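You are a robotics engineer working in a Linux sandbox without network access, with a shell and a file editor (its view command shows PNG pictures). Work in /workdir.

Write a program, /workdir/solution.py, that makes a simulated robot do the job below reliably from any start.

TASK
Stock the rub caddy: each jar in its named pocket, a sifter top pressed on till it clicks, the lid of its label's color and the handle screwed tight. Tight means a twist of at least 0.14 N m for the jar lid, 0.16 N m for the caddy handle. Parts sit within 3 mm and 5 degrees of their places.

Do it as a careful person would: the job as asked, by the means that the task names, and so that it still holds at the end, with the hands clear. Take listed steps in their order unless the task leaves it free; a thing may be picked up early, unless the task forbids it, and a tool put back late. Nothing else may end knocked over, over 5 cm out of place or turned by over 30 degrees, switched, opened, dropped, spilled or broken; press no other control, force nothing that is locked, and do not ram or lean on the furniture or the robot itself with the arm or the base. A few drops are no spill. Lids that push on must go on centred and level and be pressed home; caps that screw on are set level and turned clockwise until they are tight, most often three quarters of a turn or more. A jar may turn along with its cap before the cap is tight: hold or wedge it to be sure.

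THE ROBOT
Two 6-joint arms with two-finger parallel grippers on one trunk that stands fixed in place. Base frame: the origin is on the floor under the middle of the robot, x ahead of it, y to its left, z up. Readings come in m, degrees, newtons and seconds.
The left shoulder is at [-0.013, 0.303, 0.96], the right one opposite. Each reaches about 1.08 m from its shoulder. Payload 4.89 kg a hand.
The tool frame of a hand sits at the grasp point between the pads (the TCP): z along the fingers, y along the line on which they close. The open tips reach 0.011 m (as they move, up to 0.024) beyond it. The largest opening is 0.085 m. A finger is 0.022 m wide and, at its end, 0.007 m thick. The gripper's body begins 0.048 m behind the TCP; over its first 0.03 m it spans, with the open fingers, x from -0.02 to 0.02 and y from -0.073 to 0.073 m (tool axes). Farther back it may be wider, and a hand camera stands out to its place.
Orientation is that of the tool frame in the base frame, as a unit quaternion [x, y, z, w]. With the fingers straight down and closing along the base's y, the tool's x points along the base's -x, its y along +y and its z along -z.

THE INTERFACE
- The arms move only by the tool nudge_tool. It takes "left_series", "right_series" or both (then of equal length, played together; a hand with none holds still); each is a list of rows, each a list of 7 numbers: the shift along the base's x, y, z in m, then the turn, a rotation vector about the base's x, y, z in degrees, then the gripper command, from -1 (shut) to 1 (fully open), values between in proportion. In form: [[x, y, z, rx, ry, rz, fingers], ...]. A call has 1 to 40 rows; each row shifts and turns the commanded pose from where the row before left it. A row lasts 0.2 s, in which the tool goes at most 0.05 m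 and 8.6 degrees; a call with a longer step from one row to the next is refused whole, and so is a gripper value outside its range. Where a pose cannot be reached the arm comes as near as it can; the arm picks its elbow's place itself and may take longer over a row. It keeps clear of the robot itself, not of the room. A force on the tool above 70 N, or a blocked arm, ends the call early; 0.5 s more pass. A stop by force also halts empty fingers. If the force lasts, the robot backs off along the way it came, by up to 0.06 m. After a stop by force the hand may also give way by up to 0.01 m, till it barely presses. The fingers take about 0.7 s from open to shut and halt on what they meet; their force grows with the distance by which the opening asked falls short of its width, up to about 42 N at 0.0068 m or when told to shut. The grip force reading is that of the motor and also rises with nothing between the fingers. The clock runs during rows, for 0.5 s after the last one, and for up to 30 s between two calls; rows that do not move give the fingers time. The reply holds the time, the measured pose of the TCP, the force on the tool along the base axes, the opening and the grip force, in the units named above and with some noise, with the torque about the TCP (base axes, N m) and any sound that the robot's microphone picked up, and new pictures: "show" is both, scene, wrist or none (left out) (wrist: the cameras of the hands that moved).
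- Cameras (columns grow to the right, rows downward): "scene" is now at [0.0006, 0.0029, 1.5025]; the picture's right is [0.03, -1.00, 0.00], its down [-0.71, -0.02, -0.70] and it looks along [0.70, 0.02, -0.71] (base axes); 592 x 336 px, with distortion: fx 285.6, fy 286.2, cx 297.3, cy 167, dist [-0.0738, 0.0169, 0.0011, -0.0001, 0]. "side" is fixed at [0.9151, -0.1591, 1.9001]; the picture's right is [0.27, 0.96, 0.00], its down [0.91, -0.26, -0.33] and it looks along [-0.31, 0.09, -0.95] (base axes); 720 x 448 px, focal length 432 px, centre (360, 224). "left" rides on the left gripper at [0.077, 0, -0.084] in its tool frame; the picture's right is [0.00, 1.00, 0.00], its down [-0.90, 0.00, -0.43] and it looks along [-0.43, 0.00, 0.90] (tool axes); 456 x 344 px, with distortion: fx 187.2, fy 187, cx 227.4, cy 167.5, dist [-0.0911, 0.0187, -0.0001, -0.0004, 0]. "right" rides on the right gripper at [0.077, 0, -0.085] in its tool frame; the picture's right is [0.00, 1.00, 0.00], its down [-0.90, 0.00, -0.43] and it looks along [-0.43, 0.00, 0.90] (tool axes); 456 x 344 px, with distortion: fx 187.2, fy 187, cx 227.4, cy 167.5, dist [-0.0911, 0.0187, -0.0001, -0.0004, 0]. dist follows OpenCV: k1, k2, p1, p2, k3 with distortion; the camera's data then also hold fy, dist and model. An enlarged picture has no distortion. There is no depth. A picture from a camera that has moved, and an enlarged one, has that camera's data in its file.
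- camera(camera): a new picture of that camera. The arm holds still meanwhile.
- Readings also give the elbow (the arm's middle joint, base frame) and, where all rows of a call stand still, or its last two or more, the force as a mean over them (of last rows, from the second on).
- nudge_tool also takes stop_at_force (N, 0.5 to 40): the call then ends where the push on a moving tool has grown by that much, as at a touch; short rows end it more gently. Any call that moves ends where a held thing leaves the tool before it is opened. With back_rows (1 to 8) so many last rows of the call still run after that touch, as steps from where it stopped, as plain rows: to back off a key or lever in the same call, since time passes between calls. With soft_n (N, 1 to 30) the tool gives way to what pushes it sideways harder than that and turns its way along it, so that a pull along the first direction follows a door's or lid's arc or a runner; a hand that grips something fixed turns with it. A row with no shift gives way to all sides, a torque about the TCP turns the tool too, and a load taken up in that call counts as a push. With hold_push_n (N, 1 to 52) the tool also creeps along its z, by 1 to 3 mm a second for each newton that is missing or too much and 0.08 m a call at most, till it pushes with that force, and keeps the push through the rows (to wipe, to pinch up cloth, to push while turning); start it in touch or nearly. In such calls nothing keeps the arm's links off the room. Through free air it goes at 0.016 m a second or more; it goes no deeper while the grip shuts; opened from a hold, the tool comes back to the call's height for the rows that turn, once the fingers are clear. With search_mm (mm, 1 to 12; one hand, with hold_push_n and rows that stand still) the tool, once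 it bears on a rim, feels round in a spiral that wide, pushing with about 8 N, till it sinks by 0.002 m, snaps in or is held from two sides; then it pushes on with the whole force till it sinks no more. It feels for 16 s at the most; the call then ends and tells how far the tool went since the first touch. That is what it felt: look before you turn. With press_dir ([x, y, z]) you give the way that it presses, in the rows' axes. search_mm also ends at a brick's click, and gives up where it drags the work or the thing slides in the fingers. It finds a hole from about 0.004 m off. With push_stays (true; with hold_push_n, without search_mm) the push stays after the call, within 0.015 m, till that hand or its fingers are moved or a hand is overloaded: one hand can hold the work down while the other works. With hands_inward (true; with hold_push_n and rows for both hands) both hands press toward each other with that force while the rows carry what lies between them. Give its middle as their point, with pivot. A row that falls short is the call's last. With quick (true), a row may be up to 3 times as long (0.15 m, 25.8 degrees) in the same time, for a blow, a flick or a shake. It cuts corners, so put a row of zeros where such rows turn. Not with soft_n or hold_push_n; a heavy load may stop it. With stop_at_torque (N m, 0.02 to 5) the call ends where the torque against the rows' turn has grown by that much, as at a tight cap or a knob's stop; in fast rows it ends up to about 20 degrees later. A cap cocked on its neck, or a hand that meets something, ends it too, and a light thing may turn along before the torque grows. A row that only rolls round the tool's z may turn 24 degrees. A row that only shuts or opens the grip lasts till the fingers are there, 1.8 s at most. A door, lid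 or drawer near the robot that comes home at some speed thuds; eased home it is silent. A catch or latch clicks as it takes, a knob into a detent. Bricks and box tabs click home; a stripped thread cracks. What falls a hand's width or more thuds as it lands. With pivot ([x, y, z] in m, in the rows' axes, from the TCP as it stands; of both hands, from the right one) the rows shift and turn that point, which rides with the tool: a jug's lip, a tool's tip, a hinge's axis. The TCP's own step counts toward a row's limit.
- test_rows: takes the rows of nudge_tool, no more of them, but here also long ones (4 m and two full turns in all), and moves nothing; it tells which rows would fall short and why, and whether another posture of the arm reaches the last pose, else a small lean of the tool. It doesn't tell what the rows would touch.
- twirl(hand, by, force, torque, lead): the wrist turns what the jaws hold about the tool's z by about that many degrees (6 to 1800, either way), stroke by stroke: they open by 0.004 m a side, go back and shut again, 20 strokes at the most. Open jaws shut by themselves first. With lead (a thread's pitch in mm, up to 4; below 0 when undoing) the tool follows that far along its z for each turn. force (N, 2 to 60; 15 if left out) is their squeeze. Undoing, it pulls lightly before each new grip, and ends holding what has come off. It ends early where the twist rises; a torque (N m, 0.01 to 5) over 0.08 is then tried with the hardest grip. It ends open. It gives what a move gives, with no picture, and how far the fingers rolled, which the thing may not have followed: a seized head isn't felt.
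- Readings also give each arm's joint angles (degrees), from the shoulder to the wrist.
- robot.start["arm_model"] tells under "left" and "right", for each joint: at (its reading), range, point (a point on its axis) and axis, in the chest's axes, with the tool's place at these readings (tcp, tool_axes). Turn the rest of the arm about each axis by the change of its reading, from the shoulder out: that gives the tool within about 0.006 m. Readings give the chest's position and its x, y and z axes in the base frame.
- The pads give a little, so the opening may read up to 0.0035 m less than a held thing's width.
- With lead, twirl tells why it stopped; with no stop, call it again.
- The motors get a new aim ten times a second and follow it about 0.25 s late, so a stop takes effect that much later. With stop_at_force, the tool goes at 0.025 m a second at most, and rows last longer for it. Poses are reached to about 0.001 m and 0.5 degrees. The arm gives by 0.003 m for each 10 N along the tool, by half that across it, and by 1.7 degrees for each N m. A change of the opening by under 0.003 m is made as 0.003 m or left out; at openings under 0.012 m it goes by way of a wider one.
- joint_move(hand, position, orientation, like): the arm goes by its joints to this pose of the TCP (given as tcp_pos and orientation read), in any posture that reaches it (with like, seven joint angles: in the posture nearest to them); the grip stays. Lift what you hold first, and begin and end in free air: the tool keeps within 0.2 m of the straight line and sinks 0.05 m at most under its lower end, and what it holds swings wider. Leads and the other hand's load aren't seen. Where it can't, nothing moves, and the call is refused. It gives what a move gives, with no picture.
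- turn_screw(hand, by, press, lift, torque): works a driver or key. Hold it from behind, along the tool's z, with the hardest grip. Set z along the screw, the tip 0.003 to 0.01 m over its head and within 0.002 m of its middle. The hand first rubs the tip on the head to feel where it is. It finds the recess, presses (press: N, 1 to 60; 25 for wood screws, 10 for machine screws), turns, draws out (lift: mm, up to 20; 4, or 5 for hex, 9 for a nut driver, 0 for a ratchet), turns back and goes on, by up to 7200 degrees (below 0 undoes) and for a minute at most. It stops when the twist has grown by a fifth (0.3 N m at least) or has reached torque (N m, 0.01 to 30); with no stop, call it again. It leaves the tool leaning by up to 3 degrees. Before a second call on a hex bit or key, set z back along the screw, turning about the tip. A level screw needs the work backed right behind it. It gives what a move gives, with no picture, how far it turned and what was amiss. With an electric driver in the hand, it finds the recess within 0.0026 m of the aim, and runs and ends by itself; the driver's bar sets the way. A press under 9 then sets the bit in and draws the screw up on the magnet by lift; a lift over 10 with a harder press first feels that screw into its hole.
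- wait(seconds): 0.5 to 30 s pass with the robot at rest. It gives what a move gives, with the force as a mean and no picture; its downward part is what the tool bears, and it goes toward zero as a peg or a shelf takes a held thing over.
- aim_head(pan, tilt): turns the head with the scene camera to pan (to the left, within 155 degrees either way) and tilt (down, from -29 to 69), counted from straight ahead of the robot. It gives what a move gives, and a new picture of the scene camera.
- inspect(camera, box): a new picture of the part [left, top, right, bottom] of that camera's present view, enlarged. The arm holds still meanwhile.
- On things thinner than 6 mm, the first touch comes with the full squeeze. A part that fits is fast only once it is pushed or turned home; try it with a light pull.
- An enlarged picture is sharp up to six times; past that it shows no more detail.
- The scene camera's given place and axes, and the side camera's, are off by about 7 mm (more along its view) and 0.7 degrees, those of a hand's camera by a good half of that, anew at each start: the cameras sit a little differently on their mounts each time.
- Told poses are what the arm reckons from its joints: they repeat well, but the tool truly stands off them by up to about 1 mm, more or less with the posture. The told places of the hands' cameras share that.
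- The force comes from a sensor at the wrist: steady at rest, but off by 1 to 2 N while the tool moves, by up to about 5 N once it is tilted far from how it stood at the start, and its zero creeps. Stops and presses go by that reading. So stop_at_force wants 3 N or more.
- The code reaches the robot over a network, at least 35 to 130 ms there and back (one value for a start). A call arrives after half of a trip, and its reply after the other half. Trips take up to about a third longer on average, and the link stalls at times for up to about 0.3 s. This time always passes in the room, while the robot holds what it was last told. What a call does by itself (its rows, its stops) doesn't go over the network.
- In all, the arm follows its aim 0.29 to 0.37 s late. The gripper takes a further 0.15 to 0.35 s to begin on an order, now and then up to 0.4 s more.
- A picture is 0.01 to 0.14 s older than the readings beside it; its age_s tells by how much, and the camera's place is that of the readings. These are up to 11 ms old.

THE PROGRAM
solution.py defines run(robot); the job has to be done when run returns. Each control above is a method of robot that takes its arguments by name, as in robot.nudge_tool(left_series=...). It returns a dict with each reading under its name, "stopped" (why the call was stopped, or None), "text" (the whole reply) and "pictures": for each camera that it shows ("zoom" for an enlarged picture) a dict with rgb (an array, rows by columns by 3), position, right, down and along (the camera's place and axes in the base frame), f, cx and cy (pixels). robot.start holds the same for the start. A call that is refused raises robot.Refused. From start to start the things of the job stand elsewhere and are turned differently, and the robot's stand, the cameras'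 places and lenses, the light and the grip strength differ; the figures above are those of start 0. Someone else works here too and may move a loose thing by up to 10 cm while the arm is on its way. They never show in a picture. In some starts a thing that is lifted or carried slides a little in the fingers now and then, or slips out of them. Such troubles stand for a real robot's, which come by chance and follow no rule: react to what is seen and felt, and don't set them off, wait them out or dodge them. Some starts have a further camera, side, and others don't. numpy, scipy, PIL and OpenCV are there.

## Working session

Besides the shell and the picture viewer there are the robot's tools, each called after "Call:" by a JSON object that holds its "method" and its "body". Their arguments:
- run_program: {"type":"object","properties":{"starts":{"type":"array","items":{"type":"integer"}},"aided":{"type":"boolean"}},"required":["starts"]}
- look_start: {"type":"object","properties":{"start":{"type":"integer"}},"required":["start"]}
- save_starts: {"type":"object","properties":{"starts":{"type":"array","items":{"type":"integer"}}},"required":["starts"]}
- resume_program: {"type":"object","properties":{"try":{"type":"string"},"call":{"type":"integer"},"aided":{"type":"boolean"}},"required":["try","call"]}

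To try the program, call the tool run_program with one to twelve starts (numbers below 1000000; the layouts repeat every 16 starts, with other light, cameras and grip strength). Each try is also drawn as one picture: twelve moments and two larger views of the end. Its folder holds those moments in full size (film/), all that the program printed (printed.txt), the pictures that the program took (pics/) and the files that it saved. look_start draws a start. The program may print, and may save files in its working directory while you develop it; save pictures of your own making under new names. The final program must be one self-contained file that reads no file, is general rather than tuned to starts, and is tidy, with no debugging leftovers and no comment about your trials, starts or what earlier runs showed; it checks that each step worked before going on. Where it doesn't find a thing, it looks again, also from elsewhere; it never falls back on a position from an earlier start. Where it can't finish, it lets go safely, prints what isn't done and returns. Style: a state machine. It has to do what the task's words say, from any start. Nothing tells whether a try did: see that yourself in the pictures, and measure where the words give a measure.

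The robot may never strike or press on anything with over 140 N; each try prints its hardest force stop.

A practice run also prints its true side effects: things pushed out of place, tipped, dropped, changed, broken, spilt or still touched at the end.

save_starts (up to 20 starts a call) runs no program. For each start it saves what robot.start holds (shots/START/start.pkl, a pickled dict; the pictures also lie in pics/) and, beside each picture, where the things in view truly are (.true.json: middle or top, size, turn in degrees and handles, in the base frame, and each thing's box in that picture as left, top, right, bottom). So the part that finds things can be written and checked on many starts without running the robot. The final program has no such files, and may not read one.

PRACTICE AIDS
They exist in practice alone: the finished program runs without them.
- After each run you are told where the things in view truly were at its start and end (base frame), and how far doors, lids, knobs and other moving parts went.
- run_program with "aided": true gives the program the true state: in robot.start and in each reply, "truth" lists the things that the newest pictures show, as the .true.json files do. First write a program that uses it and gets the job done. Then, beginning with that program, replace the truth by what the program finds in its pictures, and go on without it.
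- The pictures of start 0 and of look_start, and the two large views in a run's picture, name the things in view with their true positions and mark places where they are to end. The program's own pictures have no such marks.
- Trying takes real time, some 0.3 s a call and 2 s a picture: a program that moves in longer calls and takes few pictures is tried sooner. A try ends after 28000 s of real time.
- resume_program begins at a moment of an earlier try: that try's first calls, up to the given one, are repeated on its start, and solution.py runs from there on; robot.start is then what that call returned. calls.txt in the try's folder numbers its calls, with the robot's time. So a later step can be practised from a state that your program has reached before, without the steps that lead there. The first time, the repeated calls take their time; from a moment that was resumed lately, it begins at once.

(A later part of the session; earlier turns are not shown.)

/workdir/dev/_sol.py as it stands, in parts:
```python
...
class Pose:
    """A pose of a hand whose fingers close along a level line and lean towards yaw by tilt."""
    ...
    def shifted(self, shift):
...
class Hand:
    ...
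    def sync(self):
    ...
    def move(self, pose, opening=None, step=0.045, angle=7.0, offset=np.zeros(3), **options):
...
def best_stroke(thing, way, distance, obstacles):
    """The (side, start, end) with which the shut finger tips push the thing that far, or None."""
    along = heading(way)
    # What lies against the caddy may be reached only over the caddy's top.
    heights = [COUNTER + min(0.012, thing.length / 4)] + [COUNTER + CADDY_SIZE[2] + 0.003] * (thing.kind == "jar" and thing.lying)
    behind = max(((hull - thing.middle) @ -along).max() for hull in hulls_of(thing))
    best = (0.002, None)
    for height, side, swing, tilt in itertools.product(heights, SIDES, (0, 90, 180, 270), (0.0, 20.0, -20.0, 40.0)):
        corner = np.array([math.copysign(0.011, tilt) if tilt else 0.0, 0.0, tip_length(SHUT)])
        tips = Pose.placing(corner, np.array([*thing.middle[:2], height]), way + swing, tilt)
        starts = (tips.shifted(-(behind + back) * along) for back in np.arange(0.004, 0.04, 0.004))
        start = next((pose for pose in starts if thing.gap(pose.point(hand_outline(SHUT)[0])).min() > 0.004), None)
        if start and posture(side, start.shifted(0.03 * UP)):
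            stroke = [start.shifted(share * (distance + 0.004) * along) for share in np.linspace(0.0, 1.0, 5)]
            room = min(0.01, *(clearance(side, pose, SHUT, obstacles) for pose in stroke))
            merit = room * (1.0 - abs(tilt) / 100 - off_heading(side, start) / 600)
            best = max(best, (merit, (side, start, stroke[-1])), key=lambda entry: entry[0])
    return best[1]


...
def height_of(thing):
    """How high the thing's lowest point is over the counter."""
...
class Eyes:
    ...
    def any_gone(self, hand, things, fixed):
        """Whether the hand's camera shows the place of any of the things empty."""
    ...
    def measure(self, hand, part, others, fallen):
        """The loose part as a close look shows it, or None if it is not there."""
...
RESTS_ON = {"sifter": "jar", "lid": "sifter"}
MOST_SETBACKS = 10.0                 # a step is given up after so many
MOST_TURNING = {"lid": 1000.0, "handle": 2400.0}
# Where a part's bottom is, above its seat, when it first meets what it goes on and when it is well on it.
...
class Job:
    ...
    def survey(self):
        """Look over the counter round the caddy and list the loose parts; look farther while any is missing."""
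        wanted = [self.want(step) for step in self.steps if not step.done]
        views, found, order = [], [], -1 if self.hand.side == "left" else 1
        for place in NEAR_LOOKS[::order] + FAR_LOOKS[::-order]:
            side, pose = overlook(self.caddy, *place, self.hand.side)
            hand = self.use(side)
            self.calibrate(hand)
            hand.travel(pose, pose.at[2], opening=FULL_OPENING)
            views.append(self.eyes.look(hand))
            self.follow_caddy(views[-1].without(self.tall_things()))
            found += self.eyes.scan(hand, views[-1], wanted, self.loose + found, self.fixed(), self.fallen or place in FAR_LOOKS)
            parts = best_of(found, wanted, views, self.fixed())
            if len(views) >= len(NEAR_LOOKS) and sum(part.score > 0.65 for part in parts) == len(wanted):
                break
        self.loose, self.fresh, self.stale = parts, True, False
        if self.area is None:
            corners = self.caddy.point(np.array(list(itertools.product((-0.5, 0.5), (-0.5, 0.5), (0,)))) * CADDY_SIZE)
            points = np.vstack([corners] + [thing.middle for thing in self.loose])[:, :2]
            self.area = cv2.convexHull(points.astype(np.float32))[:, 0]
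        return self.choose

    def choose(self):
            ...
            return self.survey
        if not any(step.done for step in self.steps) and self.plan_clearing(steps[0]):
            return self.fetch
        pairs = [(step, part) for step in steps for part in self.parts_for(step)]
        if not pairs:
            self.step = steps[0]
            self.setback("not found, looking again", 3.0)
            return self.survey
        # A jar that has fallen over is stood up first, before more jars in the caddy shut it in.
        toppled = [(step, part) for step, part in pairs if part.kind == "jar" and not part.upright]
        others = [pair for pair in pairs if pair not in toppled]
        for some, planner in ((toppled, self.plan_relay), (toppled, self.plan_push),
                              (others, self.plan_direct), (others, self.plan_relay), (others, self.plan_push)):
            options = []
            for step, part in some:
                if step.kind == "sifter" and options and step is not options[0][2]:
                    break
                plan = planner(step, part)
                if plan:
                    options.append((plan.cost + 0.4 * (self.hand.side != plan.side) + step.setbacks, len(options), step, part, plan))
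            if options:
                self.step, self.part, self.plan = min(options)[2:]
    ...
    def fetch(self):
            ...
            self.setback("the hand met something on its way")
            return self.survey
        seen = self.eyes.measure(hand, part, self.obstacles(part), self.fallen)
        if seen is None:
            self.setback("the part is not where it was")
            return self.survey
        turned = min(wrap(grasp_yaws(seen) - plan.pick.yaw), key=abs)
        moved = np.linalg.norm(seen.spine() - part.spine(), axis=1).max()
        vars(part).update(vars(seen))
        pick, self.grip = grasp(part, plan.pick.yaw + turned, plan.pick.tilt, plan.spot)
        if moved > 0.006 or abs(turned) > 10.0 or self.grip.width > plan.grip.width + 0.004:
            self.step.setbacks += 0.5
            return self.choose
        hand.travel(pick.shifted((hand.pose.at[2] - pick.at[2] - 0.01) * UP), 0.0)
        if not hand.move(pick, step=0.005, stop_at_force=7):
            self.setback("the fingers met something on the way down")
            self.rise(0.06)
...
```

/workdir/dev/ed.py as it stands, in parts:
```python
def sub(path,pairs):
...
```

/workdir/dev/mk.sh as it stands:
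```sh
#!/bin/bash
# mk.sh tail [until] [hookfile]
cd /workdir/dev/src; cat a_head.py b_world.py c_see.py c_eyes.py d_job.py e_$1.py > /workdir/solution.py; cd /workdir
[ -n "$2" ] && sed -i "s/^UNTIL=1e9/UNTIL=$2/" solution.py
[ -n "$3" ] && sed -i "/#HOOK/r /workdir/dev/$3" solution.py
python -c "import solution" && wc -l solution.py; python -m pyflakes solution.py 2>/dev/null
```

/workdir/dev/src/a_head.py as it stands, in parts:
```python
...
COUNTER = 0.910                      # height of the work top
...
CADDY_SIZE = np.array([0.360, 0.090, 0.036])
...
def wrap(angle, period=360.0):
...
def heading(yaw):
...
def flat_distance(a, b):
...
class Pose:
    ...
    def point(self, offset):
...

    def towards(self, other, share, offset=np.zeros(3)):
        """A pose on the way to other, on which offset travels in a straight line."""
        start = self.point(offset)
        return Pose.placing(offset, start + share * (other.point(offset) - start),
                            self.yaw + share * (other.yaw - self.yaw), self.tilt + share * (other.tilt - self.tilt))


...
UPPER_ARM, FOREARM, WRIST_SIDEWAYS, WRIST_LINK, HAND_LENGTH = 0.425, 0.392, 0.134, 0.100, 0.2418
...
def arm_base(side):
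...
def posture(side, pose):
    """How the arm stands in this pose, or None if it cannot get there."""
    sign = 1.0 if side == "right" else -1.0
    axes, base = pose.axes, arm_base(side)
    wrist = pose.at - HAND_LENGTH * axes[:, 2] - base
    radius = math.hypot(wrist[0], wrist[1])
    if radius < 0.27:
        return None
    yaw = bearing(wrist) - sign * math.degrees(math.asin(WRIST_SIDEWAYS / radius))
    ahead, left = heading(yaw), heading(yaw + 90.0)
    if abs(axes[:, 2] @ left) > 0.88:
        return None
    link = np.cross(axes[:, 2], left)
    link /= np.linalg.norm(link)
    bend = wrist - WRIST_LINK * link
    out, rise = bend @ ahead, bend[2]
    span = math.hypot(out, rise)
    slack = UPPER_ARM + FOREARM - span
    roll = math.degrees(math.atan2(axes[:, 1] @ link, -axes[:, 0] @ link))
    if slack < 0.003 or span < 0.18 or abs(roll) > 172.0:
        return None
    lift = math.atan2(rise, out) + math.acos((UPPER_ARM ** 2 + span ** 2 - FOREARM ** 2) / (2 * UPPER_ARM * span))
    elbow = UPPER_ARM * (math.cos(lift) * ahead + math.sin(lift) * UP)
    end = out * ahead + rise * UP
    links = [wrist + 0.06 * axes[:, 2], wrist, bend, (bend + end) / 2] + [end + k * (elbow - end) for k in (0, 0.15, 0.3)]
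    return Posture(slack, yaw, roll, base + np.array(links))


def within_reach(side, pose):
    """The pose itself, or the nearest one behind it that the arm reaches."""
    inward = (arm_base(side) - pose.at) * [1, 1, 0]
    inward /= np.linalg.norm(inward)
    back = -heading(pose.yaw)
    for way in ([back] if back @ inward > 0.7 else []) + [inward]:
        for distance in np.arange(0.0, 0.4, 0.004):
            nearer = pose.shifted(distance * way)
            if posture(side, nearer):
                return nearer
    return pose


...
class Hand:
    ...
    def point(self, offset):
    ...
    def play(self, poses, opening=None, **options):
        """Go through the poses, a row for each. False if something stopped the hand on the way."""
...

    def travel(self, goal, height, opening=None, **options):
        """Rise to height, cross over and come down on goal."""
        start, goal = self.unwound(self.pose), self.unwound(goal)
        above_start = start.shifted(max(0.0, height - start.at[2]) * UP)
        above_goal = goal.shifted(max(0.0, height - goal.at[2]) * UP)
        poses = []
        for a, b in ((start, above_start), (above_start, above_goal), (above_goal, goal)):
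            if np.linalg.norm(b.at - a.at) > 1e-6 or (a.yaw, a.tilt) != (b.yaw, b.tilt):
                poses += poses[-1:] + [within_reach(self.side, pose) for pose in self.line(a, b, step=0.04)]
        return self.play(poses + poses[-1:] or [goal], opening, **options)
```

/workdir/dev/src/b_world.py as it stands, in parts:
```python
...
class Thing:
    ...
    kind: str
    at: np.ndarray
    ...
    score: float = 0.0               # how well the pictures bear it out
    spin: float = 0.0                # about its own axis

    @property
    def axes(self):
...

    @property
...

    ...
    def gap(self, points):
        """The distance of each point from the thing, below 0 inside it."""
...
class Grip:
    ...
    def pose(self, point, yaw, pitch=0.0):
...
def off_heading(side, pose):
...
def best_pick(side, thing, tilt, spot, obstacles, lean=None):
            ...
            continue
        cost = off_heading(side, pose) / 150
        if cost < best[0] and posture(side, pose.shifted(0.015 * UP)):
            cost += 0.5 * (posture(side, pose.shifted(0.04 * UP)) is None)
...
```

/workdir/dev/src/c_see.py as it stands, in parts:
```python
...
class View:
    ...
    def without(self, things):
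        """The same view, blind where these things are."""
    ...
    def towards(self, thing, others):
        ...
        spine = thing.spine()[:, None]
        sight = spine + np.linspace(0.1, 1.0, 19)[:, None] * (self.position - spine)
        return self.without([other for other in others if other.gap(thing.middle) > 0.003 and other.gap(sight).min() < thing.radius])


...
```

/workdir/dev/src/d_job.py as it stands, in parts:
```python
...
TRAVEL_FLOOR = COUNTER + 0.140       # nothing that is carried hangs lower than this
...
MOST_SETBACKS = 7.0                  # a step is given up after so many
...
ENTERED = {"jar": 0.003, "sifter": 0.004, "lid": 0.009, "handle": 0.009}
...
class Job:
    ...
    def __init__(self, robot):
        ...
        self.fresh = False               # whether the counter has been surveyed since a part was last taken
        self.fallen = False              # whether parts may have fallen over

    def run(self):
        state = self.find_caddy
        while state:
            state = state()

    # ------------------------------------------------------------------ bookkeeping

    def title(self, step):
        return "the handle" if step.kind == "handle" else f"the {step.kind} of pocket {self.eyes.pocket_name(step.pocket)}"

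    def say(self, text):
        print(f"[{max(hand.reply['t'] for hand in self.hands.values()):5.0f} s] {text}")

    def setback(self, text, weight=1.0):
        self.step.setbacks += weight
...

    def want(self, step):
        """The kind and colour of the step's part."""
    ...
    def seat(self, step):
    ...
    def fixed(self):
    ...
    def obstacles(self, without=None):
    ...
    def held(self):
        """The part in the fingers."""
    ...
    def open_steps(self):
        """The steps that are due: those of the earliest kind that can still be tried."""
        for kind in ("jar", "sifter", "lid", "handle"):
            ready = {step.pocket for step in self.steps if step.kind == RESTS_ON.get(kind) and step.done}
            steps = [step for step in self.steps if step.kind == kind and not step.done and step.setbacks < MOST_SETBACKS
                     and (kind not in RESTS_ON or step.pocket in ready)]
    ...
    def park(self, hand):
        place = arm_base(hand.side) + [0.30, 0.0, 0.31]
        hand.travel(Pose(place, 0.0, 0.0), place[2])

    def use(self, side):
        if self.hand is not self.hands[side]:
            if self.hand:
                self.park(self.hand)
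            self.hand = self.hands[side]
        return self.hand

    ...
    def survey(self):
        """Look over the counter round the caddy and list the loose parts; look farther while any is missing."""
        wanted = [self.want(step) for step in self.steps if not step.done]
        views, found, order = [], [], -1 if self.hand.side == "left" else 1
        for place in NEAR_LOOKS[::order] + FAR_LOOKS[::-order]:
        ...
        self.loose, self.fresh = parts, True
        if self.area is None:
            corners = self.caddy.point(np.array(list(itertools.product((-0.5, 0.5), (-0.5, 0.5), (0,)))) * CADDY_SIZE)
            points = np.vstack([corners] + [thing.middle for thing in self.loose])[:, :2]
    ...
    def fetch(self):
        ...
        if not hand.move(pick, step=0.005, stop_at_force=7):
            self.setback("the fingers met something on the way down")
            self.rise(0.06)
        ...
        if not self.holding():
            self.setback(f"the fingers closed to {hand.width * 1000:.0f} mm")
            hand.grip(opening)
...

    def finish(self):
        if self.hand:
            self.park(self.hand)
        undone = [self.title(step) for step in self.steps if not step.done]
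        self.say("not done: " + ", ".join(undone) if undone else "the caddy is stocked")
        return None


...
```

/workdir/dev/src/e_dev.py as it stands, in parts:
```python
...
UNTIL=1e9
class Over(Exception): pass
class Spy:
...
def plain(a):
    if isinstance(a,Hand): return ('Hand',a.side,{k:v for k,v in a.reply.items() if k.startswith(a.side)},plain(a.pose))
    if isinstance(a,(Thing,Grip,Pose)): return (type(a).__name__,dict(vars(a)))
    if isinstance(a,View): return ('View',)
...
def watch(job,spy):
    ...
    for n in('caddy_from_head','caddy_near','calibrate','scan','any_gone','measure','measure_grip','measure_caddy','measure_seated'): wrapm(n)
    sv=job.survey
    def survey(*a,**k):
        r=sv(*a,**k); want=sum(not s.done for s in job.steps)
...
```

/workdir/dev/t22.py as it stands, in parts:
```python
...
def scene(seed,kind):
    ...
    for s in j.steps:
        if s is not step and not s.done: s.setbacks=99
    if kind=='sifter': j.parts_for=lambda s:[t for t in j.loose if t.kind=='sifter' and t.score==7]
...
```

```bash
cd /workdir/dev; cat ed.py; python - <<'E'
from ed import *
sub('b_world.py',[
("""    heights = [COUNTER + min(0.012, thing.length / 4)] + [COUNTER + CADDY_SIZE[2] + 0.003] * (thing.kind == "jar" and thing.lying)
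""","""    heights = [COUNTER + min(0.012, thing.length / 4)]
    if thing.kind == "jar" and thing.lying:
        heights.append(COUNTER + CADDY_SIZE[2] + 0.003)          # against the caddy, it may be reached only over its top
"""),
("""    # What lies against the caddy may be reached only over the caddy's top.
""",""),
("""    spin: float = 0.0                # about its own axis
""","""    spin: float = 0.0                # about its own axis
    misses: tuple = ()               # the poses in which a hand has failed to take it
"""),
("""        cost = off_heading(side, pose) / 150
        if cost < best[0] and posture""","""        cost = off_heading(side, pose) / 150 + sum(pose.resembles(miss) for miss in thing.misses)
        if cost < best[0] and posture"""),
])
sub('a_head.py',[
("""    def towards(self, other, share, offset""","""    def resembles(self, other, distance=0.02, angle=12.0):
        return (np.linalg.norm(self.at - other.at) < distance
                and math.hypot(wrap(self.yaw - other.yaw), self.tilt - other.tilt) < angle)

    def towards(self, other, share, offset"""),
("""    if radius < 0.27:
        return None
""","""    if radius < 0.27 or min(flat_distance(point, base * [1, -1, 1]) for point in (pose.at, base + wrist)) < 0.32:
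        return None
"""),
('''    """The pose itself, or the nearest one behind it that the arm reaches."""
    inward = (arm_base(side) - pose.at) * [1, 1, 0]
    inward /= np.linalg.norm(inward)
    back = -heading(pose.yaw)
    for way in ([back] if back @ inward > 0.7 else []) + [inward]:
''','''    """The pose itself, or the nearest one that the arm reaches: behind it or, close to the arm's base, farther out."""
    inward = (arm_base(side) - pose.point([0.0, 0.0, -HAND_LENGTH])) * [1, 1, 0]
    is_close = np.linalg.norm(inward) < 0.3
    inward /= np.linalg.norm(inward)
    back = -heading(pose.yaw)
    for way in [-inward] if is_close else [back, inward] if back @ inward > 0.7 else [inward]:
'''),
('''        """Rise to height, cross over and come down on goal."""''','''        """Rise to height, cross over and come down on goal, or as near it as the arm reaches. False if it does not get there."""'''),
("""        return self.play(poses + poses[-1:] or [goal], opening, **options)
""","""        poses = poses + poses[-1:] or [goal]
        return self.play(poses, opening) and self.pose.resembles(poses[-1], 0.015, 5.0)
"""),
("def travel(self, goal, height, opening=None, **options):","def travel(self, goal, height, opening=None):"),
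])
sub('c_see.py',[
("""        sight = spine + np.linspace(0.1, 1.0, 19)[:, None] * (self.position - spine)
        return self.without([other for other in others if other.gap(thing.middle) > 0.003 and other.gap(sight).min() < thing.radius])
""","""        sights = spine + np.linspace(0.0, 1.0, 21)[:, None] * (self.position - spine)

        def hides(other):
            gaps = other.gap(sights)
            return other.gap(thing.middle) > 0.003 and (gaps[:, 1:].min(axis=1) < np.minimum(gaps[:, 0], thing.radius)).any()

        return self.without(filter(hides, others))
"""),
])
E
grep -n "travel(" src/*.py | grep -v "e_x1"
```

```text
def sub(path,pairs):
    s=open('/workdir/dev/src/'+path).read()
    for a,b in pairs:
        assert s.count(a)==1,(path,s.count(a),a[:70])
        s=s.replace(a,b)
    open('/workdir/dev/src/'+path,'w').write(s)
def between(path,a,b,new):
    s=open('/workdir/dev/src/'+path).read(); assert s.count(a)==1,(a,s.count(a)); i=s.index(a); j=s.index(b,i) if b else len(s); open('/workdir/dev/src/'+path,'w').write(s[:i]+new+s[j:])
src/a_head.py:272:    def travel(self, goal, height, opening=None):
src/c_truth.py:39:            hand.travel(within_reach(hand.side,Pose(caddy.at+u+z*UP-.04*heading(facing+sw),facing+sw,tilt)),COUNTER+.2,opening=op)
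src/d_job.py:123:        hand.travel(Pose(place, 0.0, 0.0), place[2])
src/d_job.py:137:                hand.travel(pose, COUNTER + 0.2, opening=FULL_OPENING)
src/d_job.py:152:        arrived = self.hand.travel(pose, TRAVEL_FLOOR + hangs)
src/d_job.py:165:        self.hand.travel(self.hand.pose.shifted(height * UP), 0.0)
src/d_job.py:191:        hand.travel(pose, pose.at[2])
src/d_job.py:206:            hand.travel(pose, pose.at[2], opening=FULL_OPENING)
src/d_job.py:291:        hand.travel(above, above.at[2], opening=opening)
src/d_job.py:295:        if not hand.travel(hover, 0.0):
src/d_job.py:309:        hand.travel(pick.shifted((hand.pose.at[2] - pick.at[2] - 0.01) * UP), 0.0)
src/d_job.py:331:        hand.travel(self.plan.start.shifted(0.05 * UP), TRAVEL_FLOOR + 0.06, opening=SHUT)
src/d_job.py:376:        if not hand.travel(self.looking_pose(self.seat(step).at + gap * UP), 0.0) or not self.holding():
src/d_job.py:401:            hand.travel(way[0], 0.0)
src/d_job.py:512:            hand.travel(within_reach(hand.side, self.grip.pose(self.goal.at + 0.06 * UP, self.plan.yaw, 20.0 - self.grip.lean)), 0.0)
```

```bash
cd /workdir/dev; python - <<'E'
from ed import *
sub('d_job.py',[
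("""MOST_SETBACKS = 10.0                 # a step is given up after so many
""","""MOST_SETBACKS = 10.0                 # a step is given up after so many, the job after four times as many
MOST_FAULTS = 3                      # refused calls and failed computations
"""),
("""        self.fallen = False              # whether parts may have fallen over

    def run(self):
        state = self.find_caddy
        while state:
            state = state()
""","""        self.fallen = False              # whether parts may have fallen over
        self.misses = ()                 # the poses in which a hand has failed to take a part
        self.faults = 0

    def run(self):
        state = self.find_caddy
        while state and self.faults < 2 * MOST_FAULTS:
            try:
                state = state()
            except Exception as fault:
                self.faults += 1
                self.say(f"{state.__name__} failed: {fault!r}")
                state = self.recover
        undone = [self.title(step) for step in self.steps if not step.done]
        self.say("not done: " + ", ".join(undone) if undone else "the caddy is stocked")
"""),
("""    def want(self, step):""","""    def missed(self, text):
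        \"\"\"Note that the planned pick has failed, so that others are preferred to it.\"\"\"
        self.misses += (self.plan.pick,)
        self.setback(text)

    def want(self, step):"""),
("""can still be tried.\"\"\"
        for kind""","""can still be tried.\"\"\"
        if self.faults >= MOST_FAULTS or sum(step.setbacks for step in self.steps) > 4 * MOST_SETBACKS:
            return []
        for kind"""),
("""        place = arm_base(hand.side) + [0.30, 0.0, 0.31]
        hand.travel(Pose(place, 0.0, 0.0), place[2])
""","""        \"\"\"Lift the hand high and swing it out to its own side, clear of the other arm.\"\"\"
        outward = 65.0 if hand.side == "left" else -65.0
        place = arm_base(hand.side) + 0.32 * heading(outward) + 0.39 * UP
        return hand.travel(Pose(place, outward / 2, 0.0), place[2])
"""),
("""            if self.hand:
                self.park(self.hand)
            self.hand = self.hands[side]
""","""            if self.hand and not (self.park(self.hand) or self.park(self.hand)):
                raise RuntimeError(f"the {self.hand.side} arm does not get out of the way")
            self.hand = self.hands[side]
"""),
("""        wanted = [self.want(step) for step in self.steps if not step.done]
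        views,""","""        if not self.open_steps():
            return self.finish
        wanted = [self.want(step) for step in self.steps if not step.done]
        views,"""),
("""        self.loose, self.fresh, self.stale = parts, True, False
""","""        self.loose, self.fresh, self.stale = [replace(part, misses=self.misses) for part in parts], True, False
"""),
("""        # A jar that has fallen over is stood up first, before more jars in the caddy shut it in.
        toppled = [(step, part) for step, part in pairs if part.kind == "jar" and not part.upright]
        others = [pair for pair in pairs if pair not in toppled]
        for some, planner in ((toppled, self.plan_relay), (toppled, self.plan_push),
                              (others, self.plan_direct), (others, self.plan_relay), (others, self.plan_push)):
""","""        # A jar that has fallen over or onto the caddy comes first: it is in the way of the others, and they would shut it in.
        astray = [(step, part) for step, part in pairs if part.kind == "jar" and (not part.upright or height_of(part) > 0.006)]
        others = [pair for pair in pairs if pair not in astray]
        for some, planner in itertools.product((astray, others), (self.plan_direct, self.plan_relay, self.plan_push)):
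"""),
("""        hand.travel(above, above.at[2], opening=opening)
        if self.eyes.any_gone(hand, [part] if self.fresh else self.loose, self.fixed()):
            self.setback("something has been moved", 0.5)
            return self.survey
        if not hand.travel(hover, 0.0):
            self.setback("the hand met something on its way")
            return self.survey
        seen = self.eyes.measure(hand, part, self.obstacles(part), self.fallen)
        if seen is None:
            self.setback("the part is not where it was")
            return self.survey
""","""        arrived = hand.travel(above, above.at[2], opening=opening)
        if arrived and self.eyes.any_gone(hand, [part] if self.fresh else self.loose, self.fixed()):
            self.setback("something has been moved", 0.5)
            return self.survey
        if not (arrived and hand.travel(hover, 0.0)):
            self.missed("the hand does not get to the part")
            return self.survey
        seen = self.eyes.measure(hand, part, self.obstacles(part), self.fallen)
        if seen is None:
            self.missed("the part is not where it was")
            return self.survey
"""),
("""            self.setback("the fingers met something on the way down")""","""            self.missed("the fingers met something on the way down")"""),
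("""            self.setback(f"the fingers closed to""","""            self.missed(f"the fingers closed to"""),
("""        vars(part).update(vars(seen))""","""        vars(part).update(vars(seen), misses=part.misses)"""),
("""        hand.travel(self.plan.start.shifted(0.05 * UP), TRAVEL_FLOOR + 0.06, opening=SHUT)
        if hand.move(self.plan.start, step=0.005, stop_at_force=5):""","""        arrived = hand.travel(self.plan.start.shifted(0.05 * UP), TRAVEL_FLOOR + 0.06, opening=SHUT)
        if arrived and hand.move(self.plan.start, step=0.005, stop_at_force=5):"""),
("""    def finish(self):
        if self.hand:
            self.park(self.hand)
        undone = [self.title(step) for step in self.steps if not step.done]
        self.say("not done: " + ", ".join(undone) if undone else "the caddy is stocked")
        return None
""","""    def recover(self):
        \"\"\"After a fault, leave a held part on its seat or on the counter, and look again.\"\"\"
        hand = self.hand
        if hand is None or hand.side not in self.eyes.mounts and self.area is None:
            return self.find_caddy if self.faults < MOST_FAULTS else self.finish
        hand.sync()
        if hand.opening == SHUT and hand.width > 0.01:
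            if self.plan.seats and np.linalg.norm(self.held().at - self.seat(self.step).at) < ENTERED[self.step.kind] + 0.003:
                return self.check
            return self.lost
        return self.survey

    def finish(self):
        if self.hand:
            self.park(self.hand)
        return None
"""),
])
sub('e_dev.py',[("class Over(Exception)","class Over(BaseException)"),
("    sv=job.survey\n","""    say=job.say
    def saying(t):
        say(t)
        if 'failed:' in t: import traceback; print(traceback.format_exc())
    job.say=saying
    sv=job.survey
""")])
E
cp /tmp/new.txt /tmp/old.txt; python t12.py $(seq 0 15) > /tmp/new.txt; diff <(cut -d' ' -f1,3- /tmp/old.txt) <(cut -d' ' -f1,3- /tmp/new.txt) && echo same
```

```text
same
```

```bash
cd /workdir/dev; python - <<'E'
from ed import *
sub('d_job.py',[
("""        if hand is None or hand.side not in self.eyes.mounts and self.area is None:
""","""        if self.area is None:
""")])
E
python t22.py jar 0 48 2>&1 | tail -5; ./mk.sh dev 2500 h_drop.py
```

```text
44 False jar yellow [ 822. -159.  941.] y78 p90 s7.00 loc [-99. -11.] gap -44 [] 0s
45 False jar blue [690.  21. 932.] y-142 p90 s7.00 loc [-147.  218.] gap -44 [] 0s
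46 False jar yellow [ 246. -541.  932.] y-177 p90 s7.00 loc [-363. -222.] gap -44 [] 0s
47 False jar green [710.   3. 932.] y5 p90 s7.00 loc [-204.  103.] gap -44 [] 0s
jar 0 48 Counter({'': 48}) [0. 0. 0.]
2131 solution.py
```

Call:
{"method": "run_program", "body": {"starts": [337,336,2006,2010,344,350], "aided": true}}

```text
start 337: the program ran to its end; ended at 605 s after 576 calls; force stops 0; side effects: none; picture: runs/034_start337/film.png
truly, at the start (base frame, m): rub caddy middle [0.585, 0.588, 0.935], turned -45.0 degrees; beef rub jar middle [0.532, 0.368, 0.958], turned -104.0 degrees; pork rub jar middle [0.378, 0.71, 0.958], turned 42.0 degrees; chicken rub jar middle [0.737, 0.209, 0.958], turned 0.0 degrees; lamb rub jar middle [0.219, 0.675, 0.958], turned -95.0 degrees; sifter top middle [0.476, 0.534, 0.914], turned 104.0 degrees; jar lid middle [0.726, 0.597, 0.92], turned -139.0 degrees; sifter top middle [0.751, 0.436, 0.914], turned -109.0 degrees; jar lid middle [0.393, 0.555, 0.92], turned 86.0 degrees; sifter top middle [0.411, 0.634, 0.914], turned -32.0 degrees; jar lid middle [0.573, 0.439, 0.92], turned 0.0 degrees; sifter top middle [0.714, 0.323, 0.914], turned -148.0 degrees; jar lid middle [0.311, 0.525, 0.92], turned 35.0 degrees; caddy handle middle [0.418, 0.391, 0.92], turned -32.0 degrees; dish cloth middle [0.233, 0.899, 0.911], its own corners [[0.27, 0.68, 0.911], [0.445, 0.927, 0.911], [0.201, 1.108, 0.911], [0.026, 0.861, 0.911]], 100% lying open; lid middle [0.495, 1.061, 1.137], turned -35.0 degrees
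truly, at the end (base frame, m): rub caddy middle [0.585, 0.588, 0.935], turned -45.0 degrees; beef rub jar middle [0.494, 0.687, 0.97], turned -45.0 degrees; pork rub jar middle [0.549, 0.634, 0.97], turned 45.0 degrees; chicken rub jar middle [0.63, 0.552, 0.97], turned 135.0 degrees; lamb rub jar middle [0.685, 0.498, 0.97], turned -45.0 degrees; sifter top middle [0.476, 0.534, 0.914], turned 104.0 degrees; jar lid middle [0.726, 0.597, 0.92], turned -139.0 degrees; sifter top middle [0.751, 0.436, 0.914], turned -109.0 degrees; jar lid middle [0.393, 0.555, 0.92], turned 86.0 degrees; sifter top middle [0.411, 0.634, 0.914], turned -32.0 degrees; jar lid middle [0.573, 0.439, 0.92], turned 0.0 degrees; sifter top middle [0.711, 0.323, 0.914], turned -142.0 degrees; jar lid middle [0.311, 0.525, 0.92], turned 35.0 degrees; caddy handle middle [0.418, 0.391, 0.92], turned -32.0 degrees; bowl of soapy water middle [0.771, 0.728, 0.944], turned 45.0 degrees; cutlery drawer middle [0.464, 0.676, 0.758], slid to 0.0 (shut 0.0, open 0.425)
truly, parts that move: cutlery drawer slides from 0 (shut) to 425 (open) mm: 0 at the start, 0 to 0 on the way, 0 at the end; head of the pepper mill turns from 0 (shut) to 3600 (open) degrees: 0 at the start, 0 to 0 on the way, 0 at the end; corner drawer slides from 0 (shut) to 425 (open) mm: 0 at the start, 0 to 0 on the way, 0 at the end; dial turns from 0 (shut) to 355 (open) degrees: 0 at the start, 0 to 0 on the way, 0 at the end
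[drop] jar red after 6 of 15 rows
[   65 s] jar BEEF: part has slipped out of fingers
[drop] jar blue after 1 of 11 rows
[  124 s] jar PORK: part has slipped out of fingers
[  220 s] jar PORK: stood up
[drop] jar yellow after 7 of 15 rows
[  302 s] jar CHICKEN: part has slipped out of fingers
[  377 s] jar CHICKEN: stood up
[drop] jar green after 10 of 19 rows
[  443 s] jar LAMB: part has slipped out of fingers
[cut]
done: jjjj

start 336: the program ran to its end; ended at 886 s after 614 calls; force stops 0; side effects: none; picture: runs/034_start336/film.png
truly, at the start (base frame, m): rub caddy middle [0.891, -0.1, 0.935], turned -90.0 degrees; beef rub jar middle [0.691, -0.34, 0.958], turned 68.0 degrees; pork rub jar middle [0.74, 0.071, 0.958], turned 132.0 degrees; chicken rub jar middle [0.814, -0.336, 0.958], turned -101.0 degrees; lamb rub jar middle [0.857, 0.134, 0.958], turned -3.0 degrees; sifter top middle [0.994, -0.015, 0.914], turned 171.0 degrees; jar lid middle [0.669, -0.133, 0.92], turned 100.0 degrees; sifter top middle [0.791, -0.026, 0.914], turned -120.0 degrees; jar lid middle [0.752, -0.174, 0.92], turned -14.0 degrees; sifter top middle [0.912, -0.333, 0.914], turned -77.0 degrees; jar lid middle [0.705, -0.257, 0.92], turned -147.0 degrees; sifter top middle [0.624, -0.256, 0.915], turned -4.0 degrees; jar lid middle [0.696, -0.06, 0.92], turned -70.0 degrees; caddy handle middle [0.803, -0.232, 0.925], turned 88.0 degrees
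truly, at the end (base frame, m): rub caddy middle [0.891, -0.1, 0.935], turned -90.0 degrees; beef rub jar middle [0.897, 0.034, 0.97], turned -180.0 degrees; pork rub jar middle [0.897, -0.041, 0.97], turned 90.0 degrees; chicken rub jar middle [0.897, -0.158, 0.97], turned -90.0 degrees; lamb rub jar middle [0.998, -0.041, 0.932], turned 95.0 degrees; sifter top middle [0.783, -0.092, 0.914], turned -167.0 degrees; jar lid middle [0.669, -0.133, 0.92], turned 100.0 degrees; sifter top middle [0.791, -0.026, 0.914], turned -120.0 degrees; jar lid middle [0.752, -0.174, 0.92], turned -14.0 degrees; sifter top middle [0.912, -0.333, 0.914], turned -77.0 degrees; jar lid middle [0.705, -0.257, 0.92], turned -147.0 degrees; sifter top middle [0.624, -0.256, 0.915], turned -4.0 degrees; jar lid middle [0.696, -0.06, 0.92], turned -70.0 degrees; caddy handle middle [0.803, -0.232, 0.925], turned 88.0 degrees; bowl of soapy water middle [1.11, -0.13, 0.944], turned 0.0 degrees; head of the pepper mill middle [0.89, -0.68, 1.053], turned to 0.0 degrees (shut 0.0, open 3600.0)
truly, parts that move: corner drawer slides from 0 (shut) to 425 (open) mm: 0 at the start, 0 to 0 on the way, 0 at the end; head of the pepper mill turns from 0 (shut) to 3600 (open) degrees: 0 at the start, 0 to 0 on the way, 0 at the end; cutlery drawer slides from 0 (shut) to 425 (open) mm: 0 at the start, 0 to 0 on the way, 0 at the end; dial turns from 0 (shut) to 355 (open) degrees: 0 at the start, 0 to 0 on the way, 0 at the end
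[drop] jar blue after 1 of 12 rows
[  130 s] jar PORK: part has slipped out of fingers
[  177 s] jar PORK: pushing it clear
[  314 s] jar PORK: stood up
[drop] jar yellow after 0 of 11 rows
[  387 s] jar CHICKEN: part has slipped out of fingers
[drop] jar green after 8 of 17 rows
[  473 s] jar LAMB: part has slipped out of fingers
[drop] jar red after 1 of 17 rows
[  558 s] jar BEEF: part has slipped out of fingers
[  646 s] jar BEEF: stood up
[  807 s] jar LAMB: hands cannot get at it
[  834 s] jar LAMB: hands cannot get at it
[  858 s] jar LAMB: hands cannot get at it
[cut]
done: jjj

start 2006: the program ran to its end; ended at 1049 s after 726 calls; force stops 0; side effects: none; picture: runs/034_start2006/film.png
truly, at the start (base frame, m): rub caddy middle [0.974, -0.056, 0.935], turned -101.0 degrees; beef rub jar middle [0.792, -0.168, 0.958], turned -9.0 degrees; pork rub jar middle [0.855, 0.177, 0.958], turned -105.0 degrees; chicken rub jar middle [0.723, -0.363, 0.958], turned 2.0 degrees; lamb rub jar middle [0.738, 0.166, 0.958], turned -166.0 degrees; sifter top middle [0.677, 0.012, 0.915], turned -88.0 degrees; jar lid middle [0.739, 0.03, 0.92], turned 173.0 degrees; sifter top middle [0.723, -0.167, 0.914], turned 142.0 degrees; jar lid middle [0.811, 0.055, 0.92], turned -69.0 degrees; sifter top middle [0.847, -0.099, 0.914], turned 48.0 degrees; jar lid middle [0.955, -0.288, 0.92], turned 58.0 degrees; sifter top middle [0.695, -0.286, 0.914], turned 0.0 degrees; jar lid middle [0.765, -0.087, 0.92], turned -90.0 degrees; caddy handle middle [0.744, -0.23, 0.925], turned -174.0 degrees
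truly, at the end (base frame, m): rub caddy middle [0.974, -0.056, 0.935], turned -101.0 degrees; beef rub jar middle [1.007, 0.075, 0.97], turned 169.0 degrees; pork rub jar middle [0.991, 0.0, 0.97], turned -101.0 degrees; chicken rub jar middle [0.969, -0.114, 0.97], turned 168.0 degrees; lamb rub jar middle [0.953, -0.189, 0.97], turned -11.0 degrees; sifter top middle [0.677, 0.012, 0.915], turned -88.0 degrees; jar lid middle [0.739, 0.03, 0.92], turned 173.0 degrees; sifter top middle [0.723, -0.167, 0.914], turned 142.0 degrees; jar lid middle [0.811, 0.055, 0.92], turned -69.0 degrees; sifter top middle [0.847, -0.099, 0.914], turned 48.0 degrees; jar lid middle [0.955, -0.288, 0.92], turned 58.0 degrees; sifter top middle [0.695, -0.293, 0.914], turned -1.0 degrees; jar lid middle [0.765, -0.087, 0.92], turned -90.0 degrees; caddy handle middle [0.734, -0.284, 0.925], turned -111.0 degrees; bowl of soapy water middle [1.16, -0.08, 0.944], turned 0.0 degrees; corner drawer middle [0.906, -0.325, 0.758], slid to 0.0 (shut 0.0, open 0.425)
truly, parts that move: cutlery drawer slides from 0 (shut) to 425 (open) mm: 0 at the start, 0 to 0 on the way, 0 at the end; corner drawer slides from 0 (shut) to 425 (open) mm: 0 at the start, 0 to 0 on the way, 0 at the end; head of the pepper mill turns from 0 (shut) to 3600 (open) degrees: 0 at the start, 0 to 0 on the way, 0 at the end; dial turns from 0 (shut) to 355 (open) degrees: 0 at the start, 0 to 0 on the way, 0 at the end
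[drop] jar green after 5 of 16 rows
[   93 s] jar LAMB: part has slipped out of fingers
[  191 s] jar LAMB: stood up
[drop] jar yellow after 2 of 15 rows
[  270 s] jar CHICKEN: part has slipped out of fingers
[  342 s] jar CHICKEN: pushing it clear
[  466 s] jar CHICKEN: stood up
[drop] jar red after 3 of 14 rows
[  546 s] jar BEEF: part has slipped out of fingers
[  640 s] jar BEEF: stood up
[drop] jar blue after 2 of 12 rows
[  790 s] jar PORK: part has slipped out of fingers
[  862 s] jar PORK: laid on its side, to be stood up
[  937 s] jar PORK: stood up
[cut]
done: jjjj

start 2010: the program ran to its end; ended at 685 s after 504 calls; force stops 0; side effects: rub jar pork was dropped, not set down; rub jar chicken was dropped, not set down; rub jar lamb was dropped, not set down; picture: runs/034_start2010/film.png
truly, at the start (base frame, m): rub caddy middle [0.871, -0.09, 0.935], turned -84.0 degrees; beef rub jar middle [0.799, -0.393, 0.958], turned -60.0 degrees; pork rub jar middle [0.896, 0.146, 0.958], turned 75.0 degrees; chicken rub jar middle [0.744, -0.318, 0.958], turned 82.0 degrees; lamb rub jar middle [0.64, 0.155, 0.958], turned 49.0 degrees; sifter top middle [0.74, 0.103, 0.914], turned -132.0 degrees; jar lid middle [0.625, -0.089, 0.92], turned -85.0 degrees; sifter top middle [0.755, -0.041, 0.914], turned 32.0 degrees; jar lid middle [0.812, 0.156, 0.92], turned 71.0 degrees; sifter top middle [0.599, -0.307, 0.914], turned -53.0 degrees; jar lid middle [0.62, -0.189, 0.92], turned 105.0 degrees; sifter top middle [0.761, -0.192, 0.914], turned -86.0 degrees; jar lid middle [0.75, -0.106, 0.92], turned 95.0 degrees; caddy handle middle [0.648, -0.427, 0.925], turned 112.0 degrees
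truly, at the end (base frame, m): rub caddy middle [0.871, -0.09, 0.935], turned -84.0 degrees; beef rub jar middle [0.864, 0.045, 0.97], turned -84.0 degrees; pork rub jar middle [0.872, -0.031, 0.97], turned 96.0 degrees; chicken rub jar middle [0.883, -0.147, 0.97], turned -84.0 degrees; lamb rub jar middle [0.892, -0.223, 0.97], turned 6.0 degrees; sifter top middle [0.74, 0.103, 0.914], turned -132.0 degrees; jar lid middle [0.625, -0.089, 0.92], turned -85.0 degrees; sifter top middle [0.756, -0.007, 0.914], turned -29.0 degrees; jar lid middle [0.812, 0.156, 0.92], turned 71.0 degrees; sifter top middle [0.599, -0.307, 0.914], turned -53.0 degrees; jar lid middle [0.62, -0.189, 0.92], turned 105.0 degrees; sifter top middle [0.761, -0.192, 0.914], turned -86.0 degrees; jar lid middle [0.685, -0.039, 0.92], turned 41.0 degrees; caddy handle middle [0.648, -0.427, 0.925], turned 112.0 degrees; bowl of soapy water middle [1.06, -0.13, 0.944], turned 0.0 degrees; cutlery drawer middle [0.806, 0.05, 0.758], slid to 0.0 (shut 0.0, open 0.425)
truly, parts that move: corner drawer slides from 0 (shut) to 425 (open) mm: 0 at the start, 0 to 0 on the way, 0 at the end; head of the pepper mill turns from 0 (shut) to 3600 (open) degrees: 0 at the start, 0 to 0 on the way, 0 at the end; cutlery drawer slides from 0 (shut) to 425 (open) mm: 0 at the start, 0 to 0 on the way, 0 at the end; dial turns from 0 (shut) to 355 (open) degrees: 0 at the start, 0 to 0 on the way, 0 at the end
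[drop] jar blue after 4 of 11 rows
[   82 s] jar PORK: part has slipped out of fingers
[  180 s] jar PORK: stood up
[drop] jar green after 4 of 18 rows
[  255 s] jar LAMB: part has slipped out of fingers
[drop] jar yellow after 8 of 12 rows
[  340 s] jar CHICKEN: part has slipped out of fingers
[  435 s] jar CHICKEN: stood up
[drop] jar red after 0 of 17 rows
[  515 s] jar BEEF: part has slipped out of fingers
[cut]
done: jjjj

start 344: the program ran to its end; ended at 437 s after 387 calls; force stops 0; side effects: none; picture: runs/034_start344/film.png
truly, at the start (base frame, m): rub caddy middle [0.618, 0.615, 0.935], turned -46.0 degrees; beef rub jar middle [0.832, 0.426, 0.958], turned -48.0 degrees; pork rub jar middle [0.483, 0.813, 0.958], turned -6.0 degrees; chicken rub jar middle [0.714, 0.228, 0.958], turned -19.0 degrees; lamb rub jar middle [0.216, 0.615, 0.958], turned 16.0 degrees; sifter top middle [0.29, 0.65, 0.914], turned -17.0 degrees; jar lid middle [0.355, 0.729, 0.92], turned -48.0 degrees; sifter top middle [0.427, 0.557, 0.914], turned -6.0 degrees; jar lid middle [0.505, 0.37, 0.92], turned 17.0 degrees; sifter top middle [0.672, 0.392, 0.914], turned 156.0 degrees; jar lid middle [0.621, 0.251, 0.92], turned 23.0 degrees; sifter top middle [0.418, 0.663, 0.914], turned 79.0 degrees; jar lid middle [0.363, 0.517, 0.92], turned -9.0 degrees; caddy handle middle [0.524, 0.466, 0.925], turned -47.0 degrees
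truly, at the end (base frame, m): rub caddy middle [0.618, 0.615, 0.935], turned -46.0 degrees; beef rub jar middle [0.833, 0.428, 0.958], turned -49.0 degrees; pork rub jar middle [0.555, 0.865, 0.939], turned -54.0 degrees; chicken rub jar middle [0.565, 0.518, 0.958], turned 30.0 degrees; lamb rub jar middle [0.216, 0.615, 0.958], turned 16.0 degrees; sifter top middle [0.29, 0.65, 0.914], turned -17.0 degrees; jar lid middle [0.355, 0.729, 0.92], turned -48.0 degrees; sifter top middle [0.427, 0.557, 0.914], turned -6.0 degrees; jar lid middle [0.505, 0.37, 0.92], turned 17.0 degrees; sifter top middle [0.672, 0.392, 0.914], turned 156.0 degrees; jar lid middle [0.621, 0.251, 0.92], turned 23.0 degrees; sifter top middle [0.418, 0.663, 0.914], turned 79.0 degrees; jar lid middle [0.363, 0.517, 0.92], turned -9.0 degrees; caddy handle middle [0.524, 0.466, 0.925], turned -47.0 degrees
truly, parts that move: cutlery drawer slides from 0 (shut) to 425 (open) mm: 0 at the start, 0 to 0 on the way, 0 at the end; head of the pepper mill turns from 0 (shut) to 3600 (open) degrees: 0 at the start, 0 to 0 on the way, 0 at the end; corner drawer slides from 0 (shut) to 425 (open) mm: 0 at the start, 0 to 0 on the way, 0 at the end; dial turns from 0 (shut) to 355 (open) degrees: 0 at the start, 0 to 0 on the way, 0 at the end
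[drop] jar yellow after 2 of 15 rows
[   64 s] jar CHICKEN: part has slipped out of fingers
[  141 s] jar CHICKEN: laid on its side, to be stood up
[  211 s] jar CHICKEN: stood up
[drop] jar red after 0 of 17 rows
[  266 s] jar BEEF: part has slipped out of fingers
[drop] jar blue after 2 of 12 rows
[  317 s] jar PORK: part has slipped out of fingers
[  361 s] jar PORK: hand does not get to part
[  403 s] jar PORK: hand does not get to part
[  406 s] survey failed: PicklingError("Can't pickle <class '<run_path>.Pose'>: import of module '<run_path>' failed")
[  416 s] survey failed: PicklingError("Can't pickle <class '<run_path>.Pose'>: import of module '<run_path>' failed")
[  425 s] survey failed: PicklingError("Can't pickle <class '<run_path>.Pose'>: import of module '<run_path>' failed")
[  437 s] not done: jar BEEF, jar PORK, jar CHICKEN, jar LAMB, sifter BEEF, 
done:

start 350: the program ran to its end; ended at 696 s after 610 calls; force stops 0; side effects: rub jar chicken was dropped, not set down; rub jar pork was dropped, not set down; rub jar lamb was dropped, not set down; picture: runs/034_start350/film.png
truly, at the start (base frame, m): rub caddy middle [0.669, -0.582, 0.935], turned -127.0 degrees; beef rub jar middle [0.204, -0.768, 0.958], turned 101.0 degrees; pork rub jar middle [0.588, -0.425, 0.958], turned 117.0 degrees; chicken rub jar middle [0.222, -0.609, 0.958], turned 37.0 degrees; lamb rub jar middle [0.673, -0.353, 0.958], turned -119.0 degrees; sifter top middle [0.446, -0.608, 0.914], turned 117.0 degrees; jar lid middle [0.476, -0.391, 0.92], turned 168.0 degrees; sifter top middle [0.534, -0.558, 0.914], turned 150.0 degrees; jar lid middle [0.56, -0.246, 0.92], turned -151.0 degrees; sifter top middle [0.48, -0.52, 0.914],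 turned 138.0 degrees; jar lid middle [0.333, -0.667, 0.92], turned 161.0 degrees; sifter top middle [0.364, -0.545, 0.914], turned 109.0 degrees; jar lid middle [0.63, -0.199, 0.92], turned 102.0 degrees; caddy handle middle [0.431, -0.731, 0.925], turned -64.0 degrees
truly, at the end (base frame, m): rub caddy middle [0.669, -0.582, 0.935], turned -127.0 degrees; beef rub jar middle [0.756, -0.478, 0.97], turned 143.0 degrees; pork rub jar middle [0.71, -0.541, 0.97], turned 53.0 degrees; chicken rub jar middle [0.639, -0.632, 0.97], turned 53.0 degrees; lamb rub jar middle [0.593, -0.693, 0.97], turned 53.0 degrees; sifter top middle [0.446, -0.608, 0.914], turned 117.0 degrees; jar lid middle [0.476, -0.391, 0.92], turned 168.0 degrees; sifter top middle [0.534, -0.558, 0.914], turned 150.0 degrees; jar lid middle [0.56, -0.246, 0.92], turned -151.0 degrees; sifter top middle [0.48, -0.52, 0.914], turned 138.0 degrees; jar lid middle [0.333, -0.667, 0.92], turned 161.0 degrees; sifter top middle [0.364, -0.545, 0.914], turned 109.0 degrees; jar lid middle [0.63, -0.199, 0.92], turned 102.0 degrees; caddy handle middle [0.431, -0.731, 0.925], turned -64.0 degrees; bowl of soapy water middle [0.729, -0.77, 0.944], turned -45.0 degrees; cutlery drawer middle [0.676, -0.464, 0.758], slid to 0.0 (shut 0.0, open 0.425)
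truly, parts that move: head of the pepper mill turns from 0 (shut) to 3600 (open) degrees: 0 at the start, 0 to 0 on the way, 0 at the end; cutlery drawer slides from 0 (shut) to 425 (open) mm: 0 at the start, 0 to 0 on the way, 0 at the end; dial turns from 0 (shut) to 355 (open) degrees: 0 at the start, 0 to 0 on the way, 0 at the end; corner drawer slides from 0 (shut) to 425 (open) mm: 0 at the start, 0 to 0 on the way, 0 at the end
[drop] jar red after 0 of 22 rows
[   67 s] jar BEEF: part has slipped out of fingers
[drop] jar green after 6 of 15 rows
[  123 s] jar LAMB: part has slipped out of fingers
[  199 s] jar LAMB: stood up
[drop] jar blue after 6 of 16 rows
[  273 s] jar PORK: part has slipped out of fingers
[drop] jar yellow after 3 of 22 rows
[  350 s] jar CHICKEN: part has slipped out of fingers
[  440 s] jar CHICKEN: laid on its side, to be stood up
[  532 s] jar CHICKEN: stood up
[cut]
done: jjjj
```

```bash
cd /workdir/dev; python - <<'E'
from ed import *
sub('e_dev.py',[("return (type(a).__name__,dict(vars(a)))","return (type(a).__name__,{k:v for k,v in vars(a).items() if k!='misses'})")])
E
sed -i 's/if s is not step and not s.done: s.setbacks=99/pass/; s/^    if kind==.sifter.: j.parts_for/    j.open_steps=lambda:[step] if step.setbacks<10 else []\n&/' t22.py
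cd ..; grep -n "fetch\|park" runs/034_start344/trace.txt | tail -12 | cut -c1-200; grep "loose jar blue" runs/034_start344/out.txt | tail -3; grep "loose jar green" runs/034_start336/out.txt | tail -5
```

```text
49: 221  255.6 l fetch                  p [ 830.5  426.1 1034.5] yaw   41.7 tilt  20.0 F [-0.2  0.1  0. ] T [-0.05  0.01  0.01] w 55.2 g 0  
50: 222  258.2 l fetch                  p [830.9 426.6 986.8] yaw   41.3 tilt  20.1 F [-0.4 -0.3 -0.2] T [ 0.02 -0.03  0.01] w 55.2 g 0  
51: 223  260.1 l fetch                  p [830.9 426.6 986.9] yaw   41.3 tilt  20.2 F [-0.4 -0.1 -0.2] T [ 0.01 -0.03 -0.01] w 44.0 g 34  
57: 261  305.1 l fetch                  p [ 482.1  813.7 1110.2] yaw   84.6 tilt  20.1 F [-0.4 -0.4 -0.4] T [ 0.05 -0.01  0.  ] w 55.2 g 0  
58: 263  306.5 l fetch                  p [ 482.5  813.8 1044.2] yaw   84.5 tilt  20.0 F [-0.1 -0.3 -0.6] T [0.05 0.02 0.02] w 55.2 g 0  
59: 265  307.8 l fetch                  p [ 482.5  813.7 1034.2] yaw   84.6 tilt  20.0 F [-0.4 -0.2  0.1] T [ 0.01 -0.01  0.01] w 55.2 g 0  
60: 266  310.5 l fetch                  p [482.8 813.6 985.7] yaw   84.2 tilt  20.0 F [-0.4 -0.2  0.2] T [-0.01 -0.01  0.01] w 55.2 g 0  
61: 267  312.6 l fetch                  p [482.9 813.6 986. ] yaw   84.2 tilt  20.0 F [-0.3 -0.5  0.3] T [0.06 0.   0.01] w 44.0 g 33  
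67: 311  358.8 l fetch                  p [ 523.1  842.1 1110.2] yaw   35.9 tilt -44.0 F [0.9 0.5 0.1] T [0.02 0.05 0.01] w 69.2 g 0  
68: 313  360.7 l fetch                  p [ 516.7  834.1 1106.8] yaw   35.6 tilt -44.3 F [1.  0.8 0.1] T [0.01 0.06 0.02] w 69.2 g 0 stopped in row 2 (left hand): the arm was blocked; 
72: 354  402.6 l fetch                  p [ 563.   866.7 1113. ] yaw   35.5 tilt -31.4 F [ 0.7  0.  -0.7] T [ 0.03  0.11 -0.02] w 69.2 g 0 stopped in row 13 (left hand): the arm was blocked 
76: 387  437.4 l park<finish            p [ 195.   709.5 1349.9] yaw   32.4 tilt   0.2 F [-0.1  0.5 -0.1] T [-0.05 -0.01  0.  ] w 85.3 g 0  
    loose jar blue [514. 835. 941.] y-144 p90.0 r45 s0.89 err [-1.4 -1.3  2.1] dy -0.5 tilt 90
    loose jar blue [514. 836. 941.] y-144 p90.0 r45 s0.89 err [-1.6 -1.1  2.1] dy -0.5 tilt 90
    loose jar blue [514. 836. 941.] y-144 p90.0 r45 s0.89 err [-1.6 -1.1  2.1] dy -0.5 tilt 90
    loose jar green [949. -45. 932.] y-175 p90.0 r0 s0.76 err [-0.8  0.5  0. ] dy 0.3 tilt 90
    loose jar green [949. -45. 932.] y-175 p90.0 r0 s0.77 err [-0.8  0.6  0. ] dy 0.3 tilt 90
    loose jar green [949. -45. 932.] y-175 p90.0 r0 s0.77 err [-0.4  0.6  0. ] dy 0.2 tilt 90
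    loose jar green [949. -45. 932.] y-175 p90.0 r0 s0.77 err [-0.7  0.3  0. ] dy 0.3 tilt 90
    loose jar green [949. -45. 932.] y-175 p90.0 r0 s0.76 err [-0.7  0.6  0. ] dy 0.3 tilt 90
```

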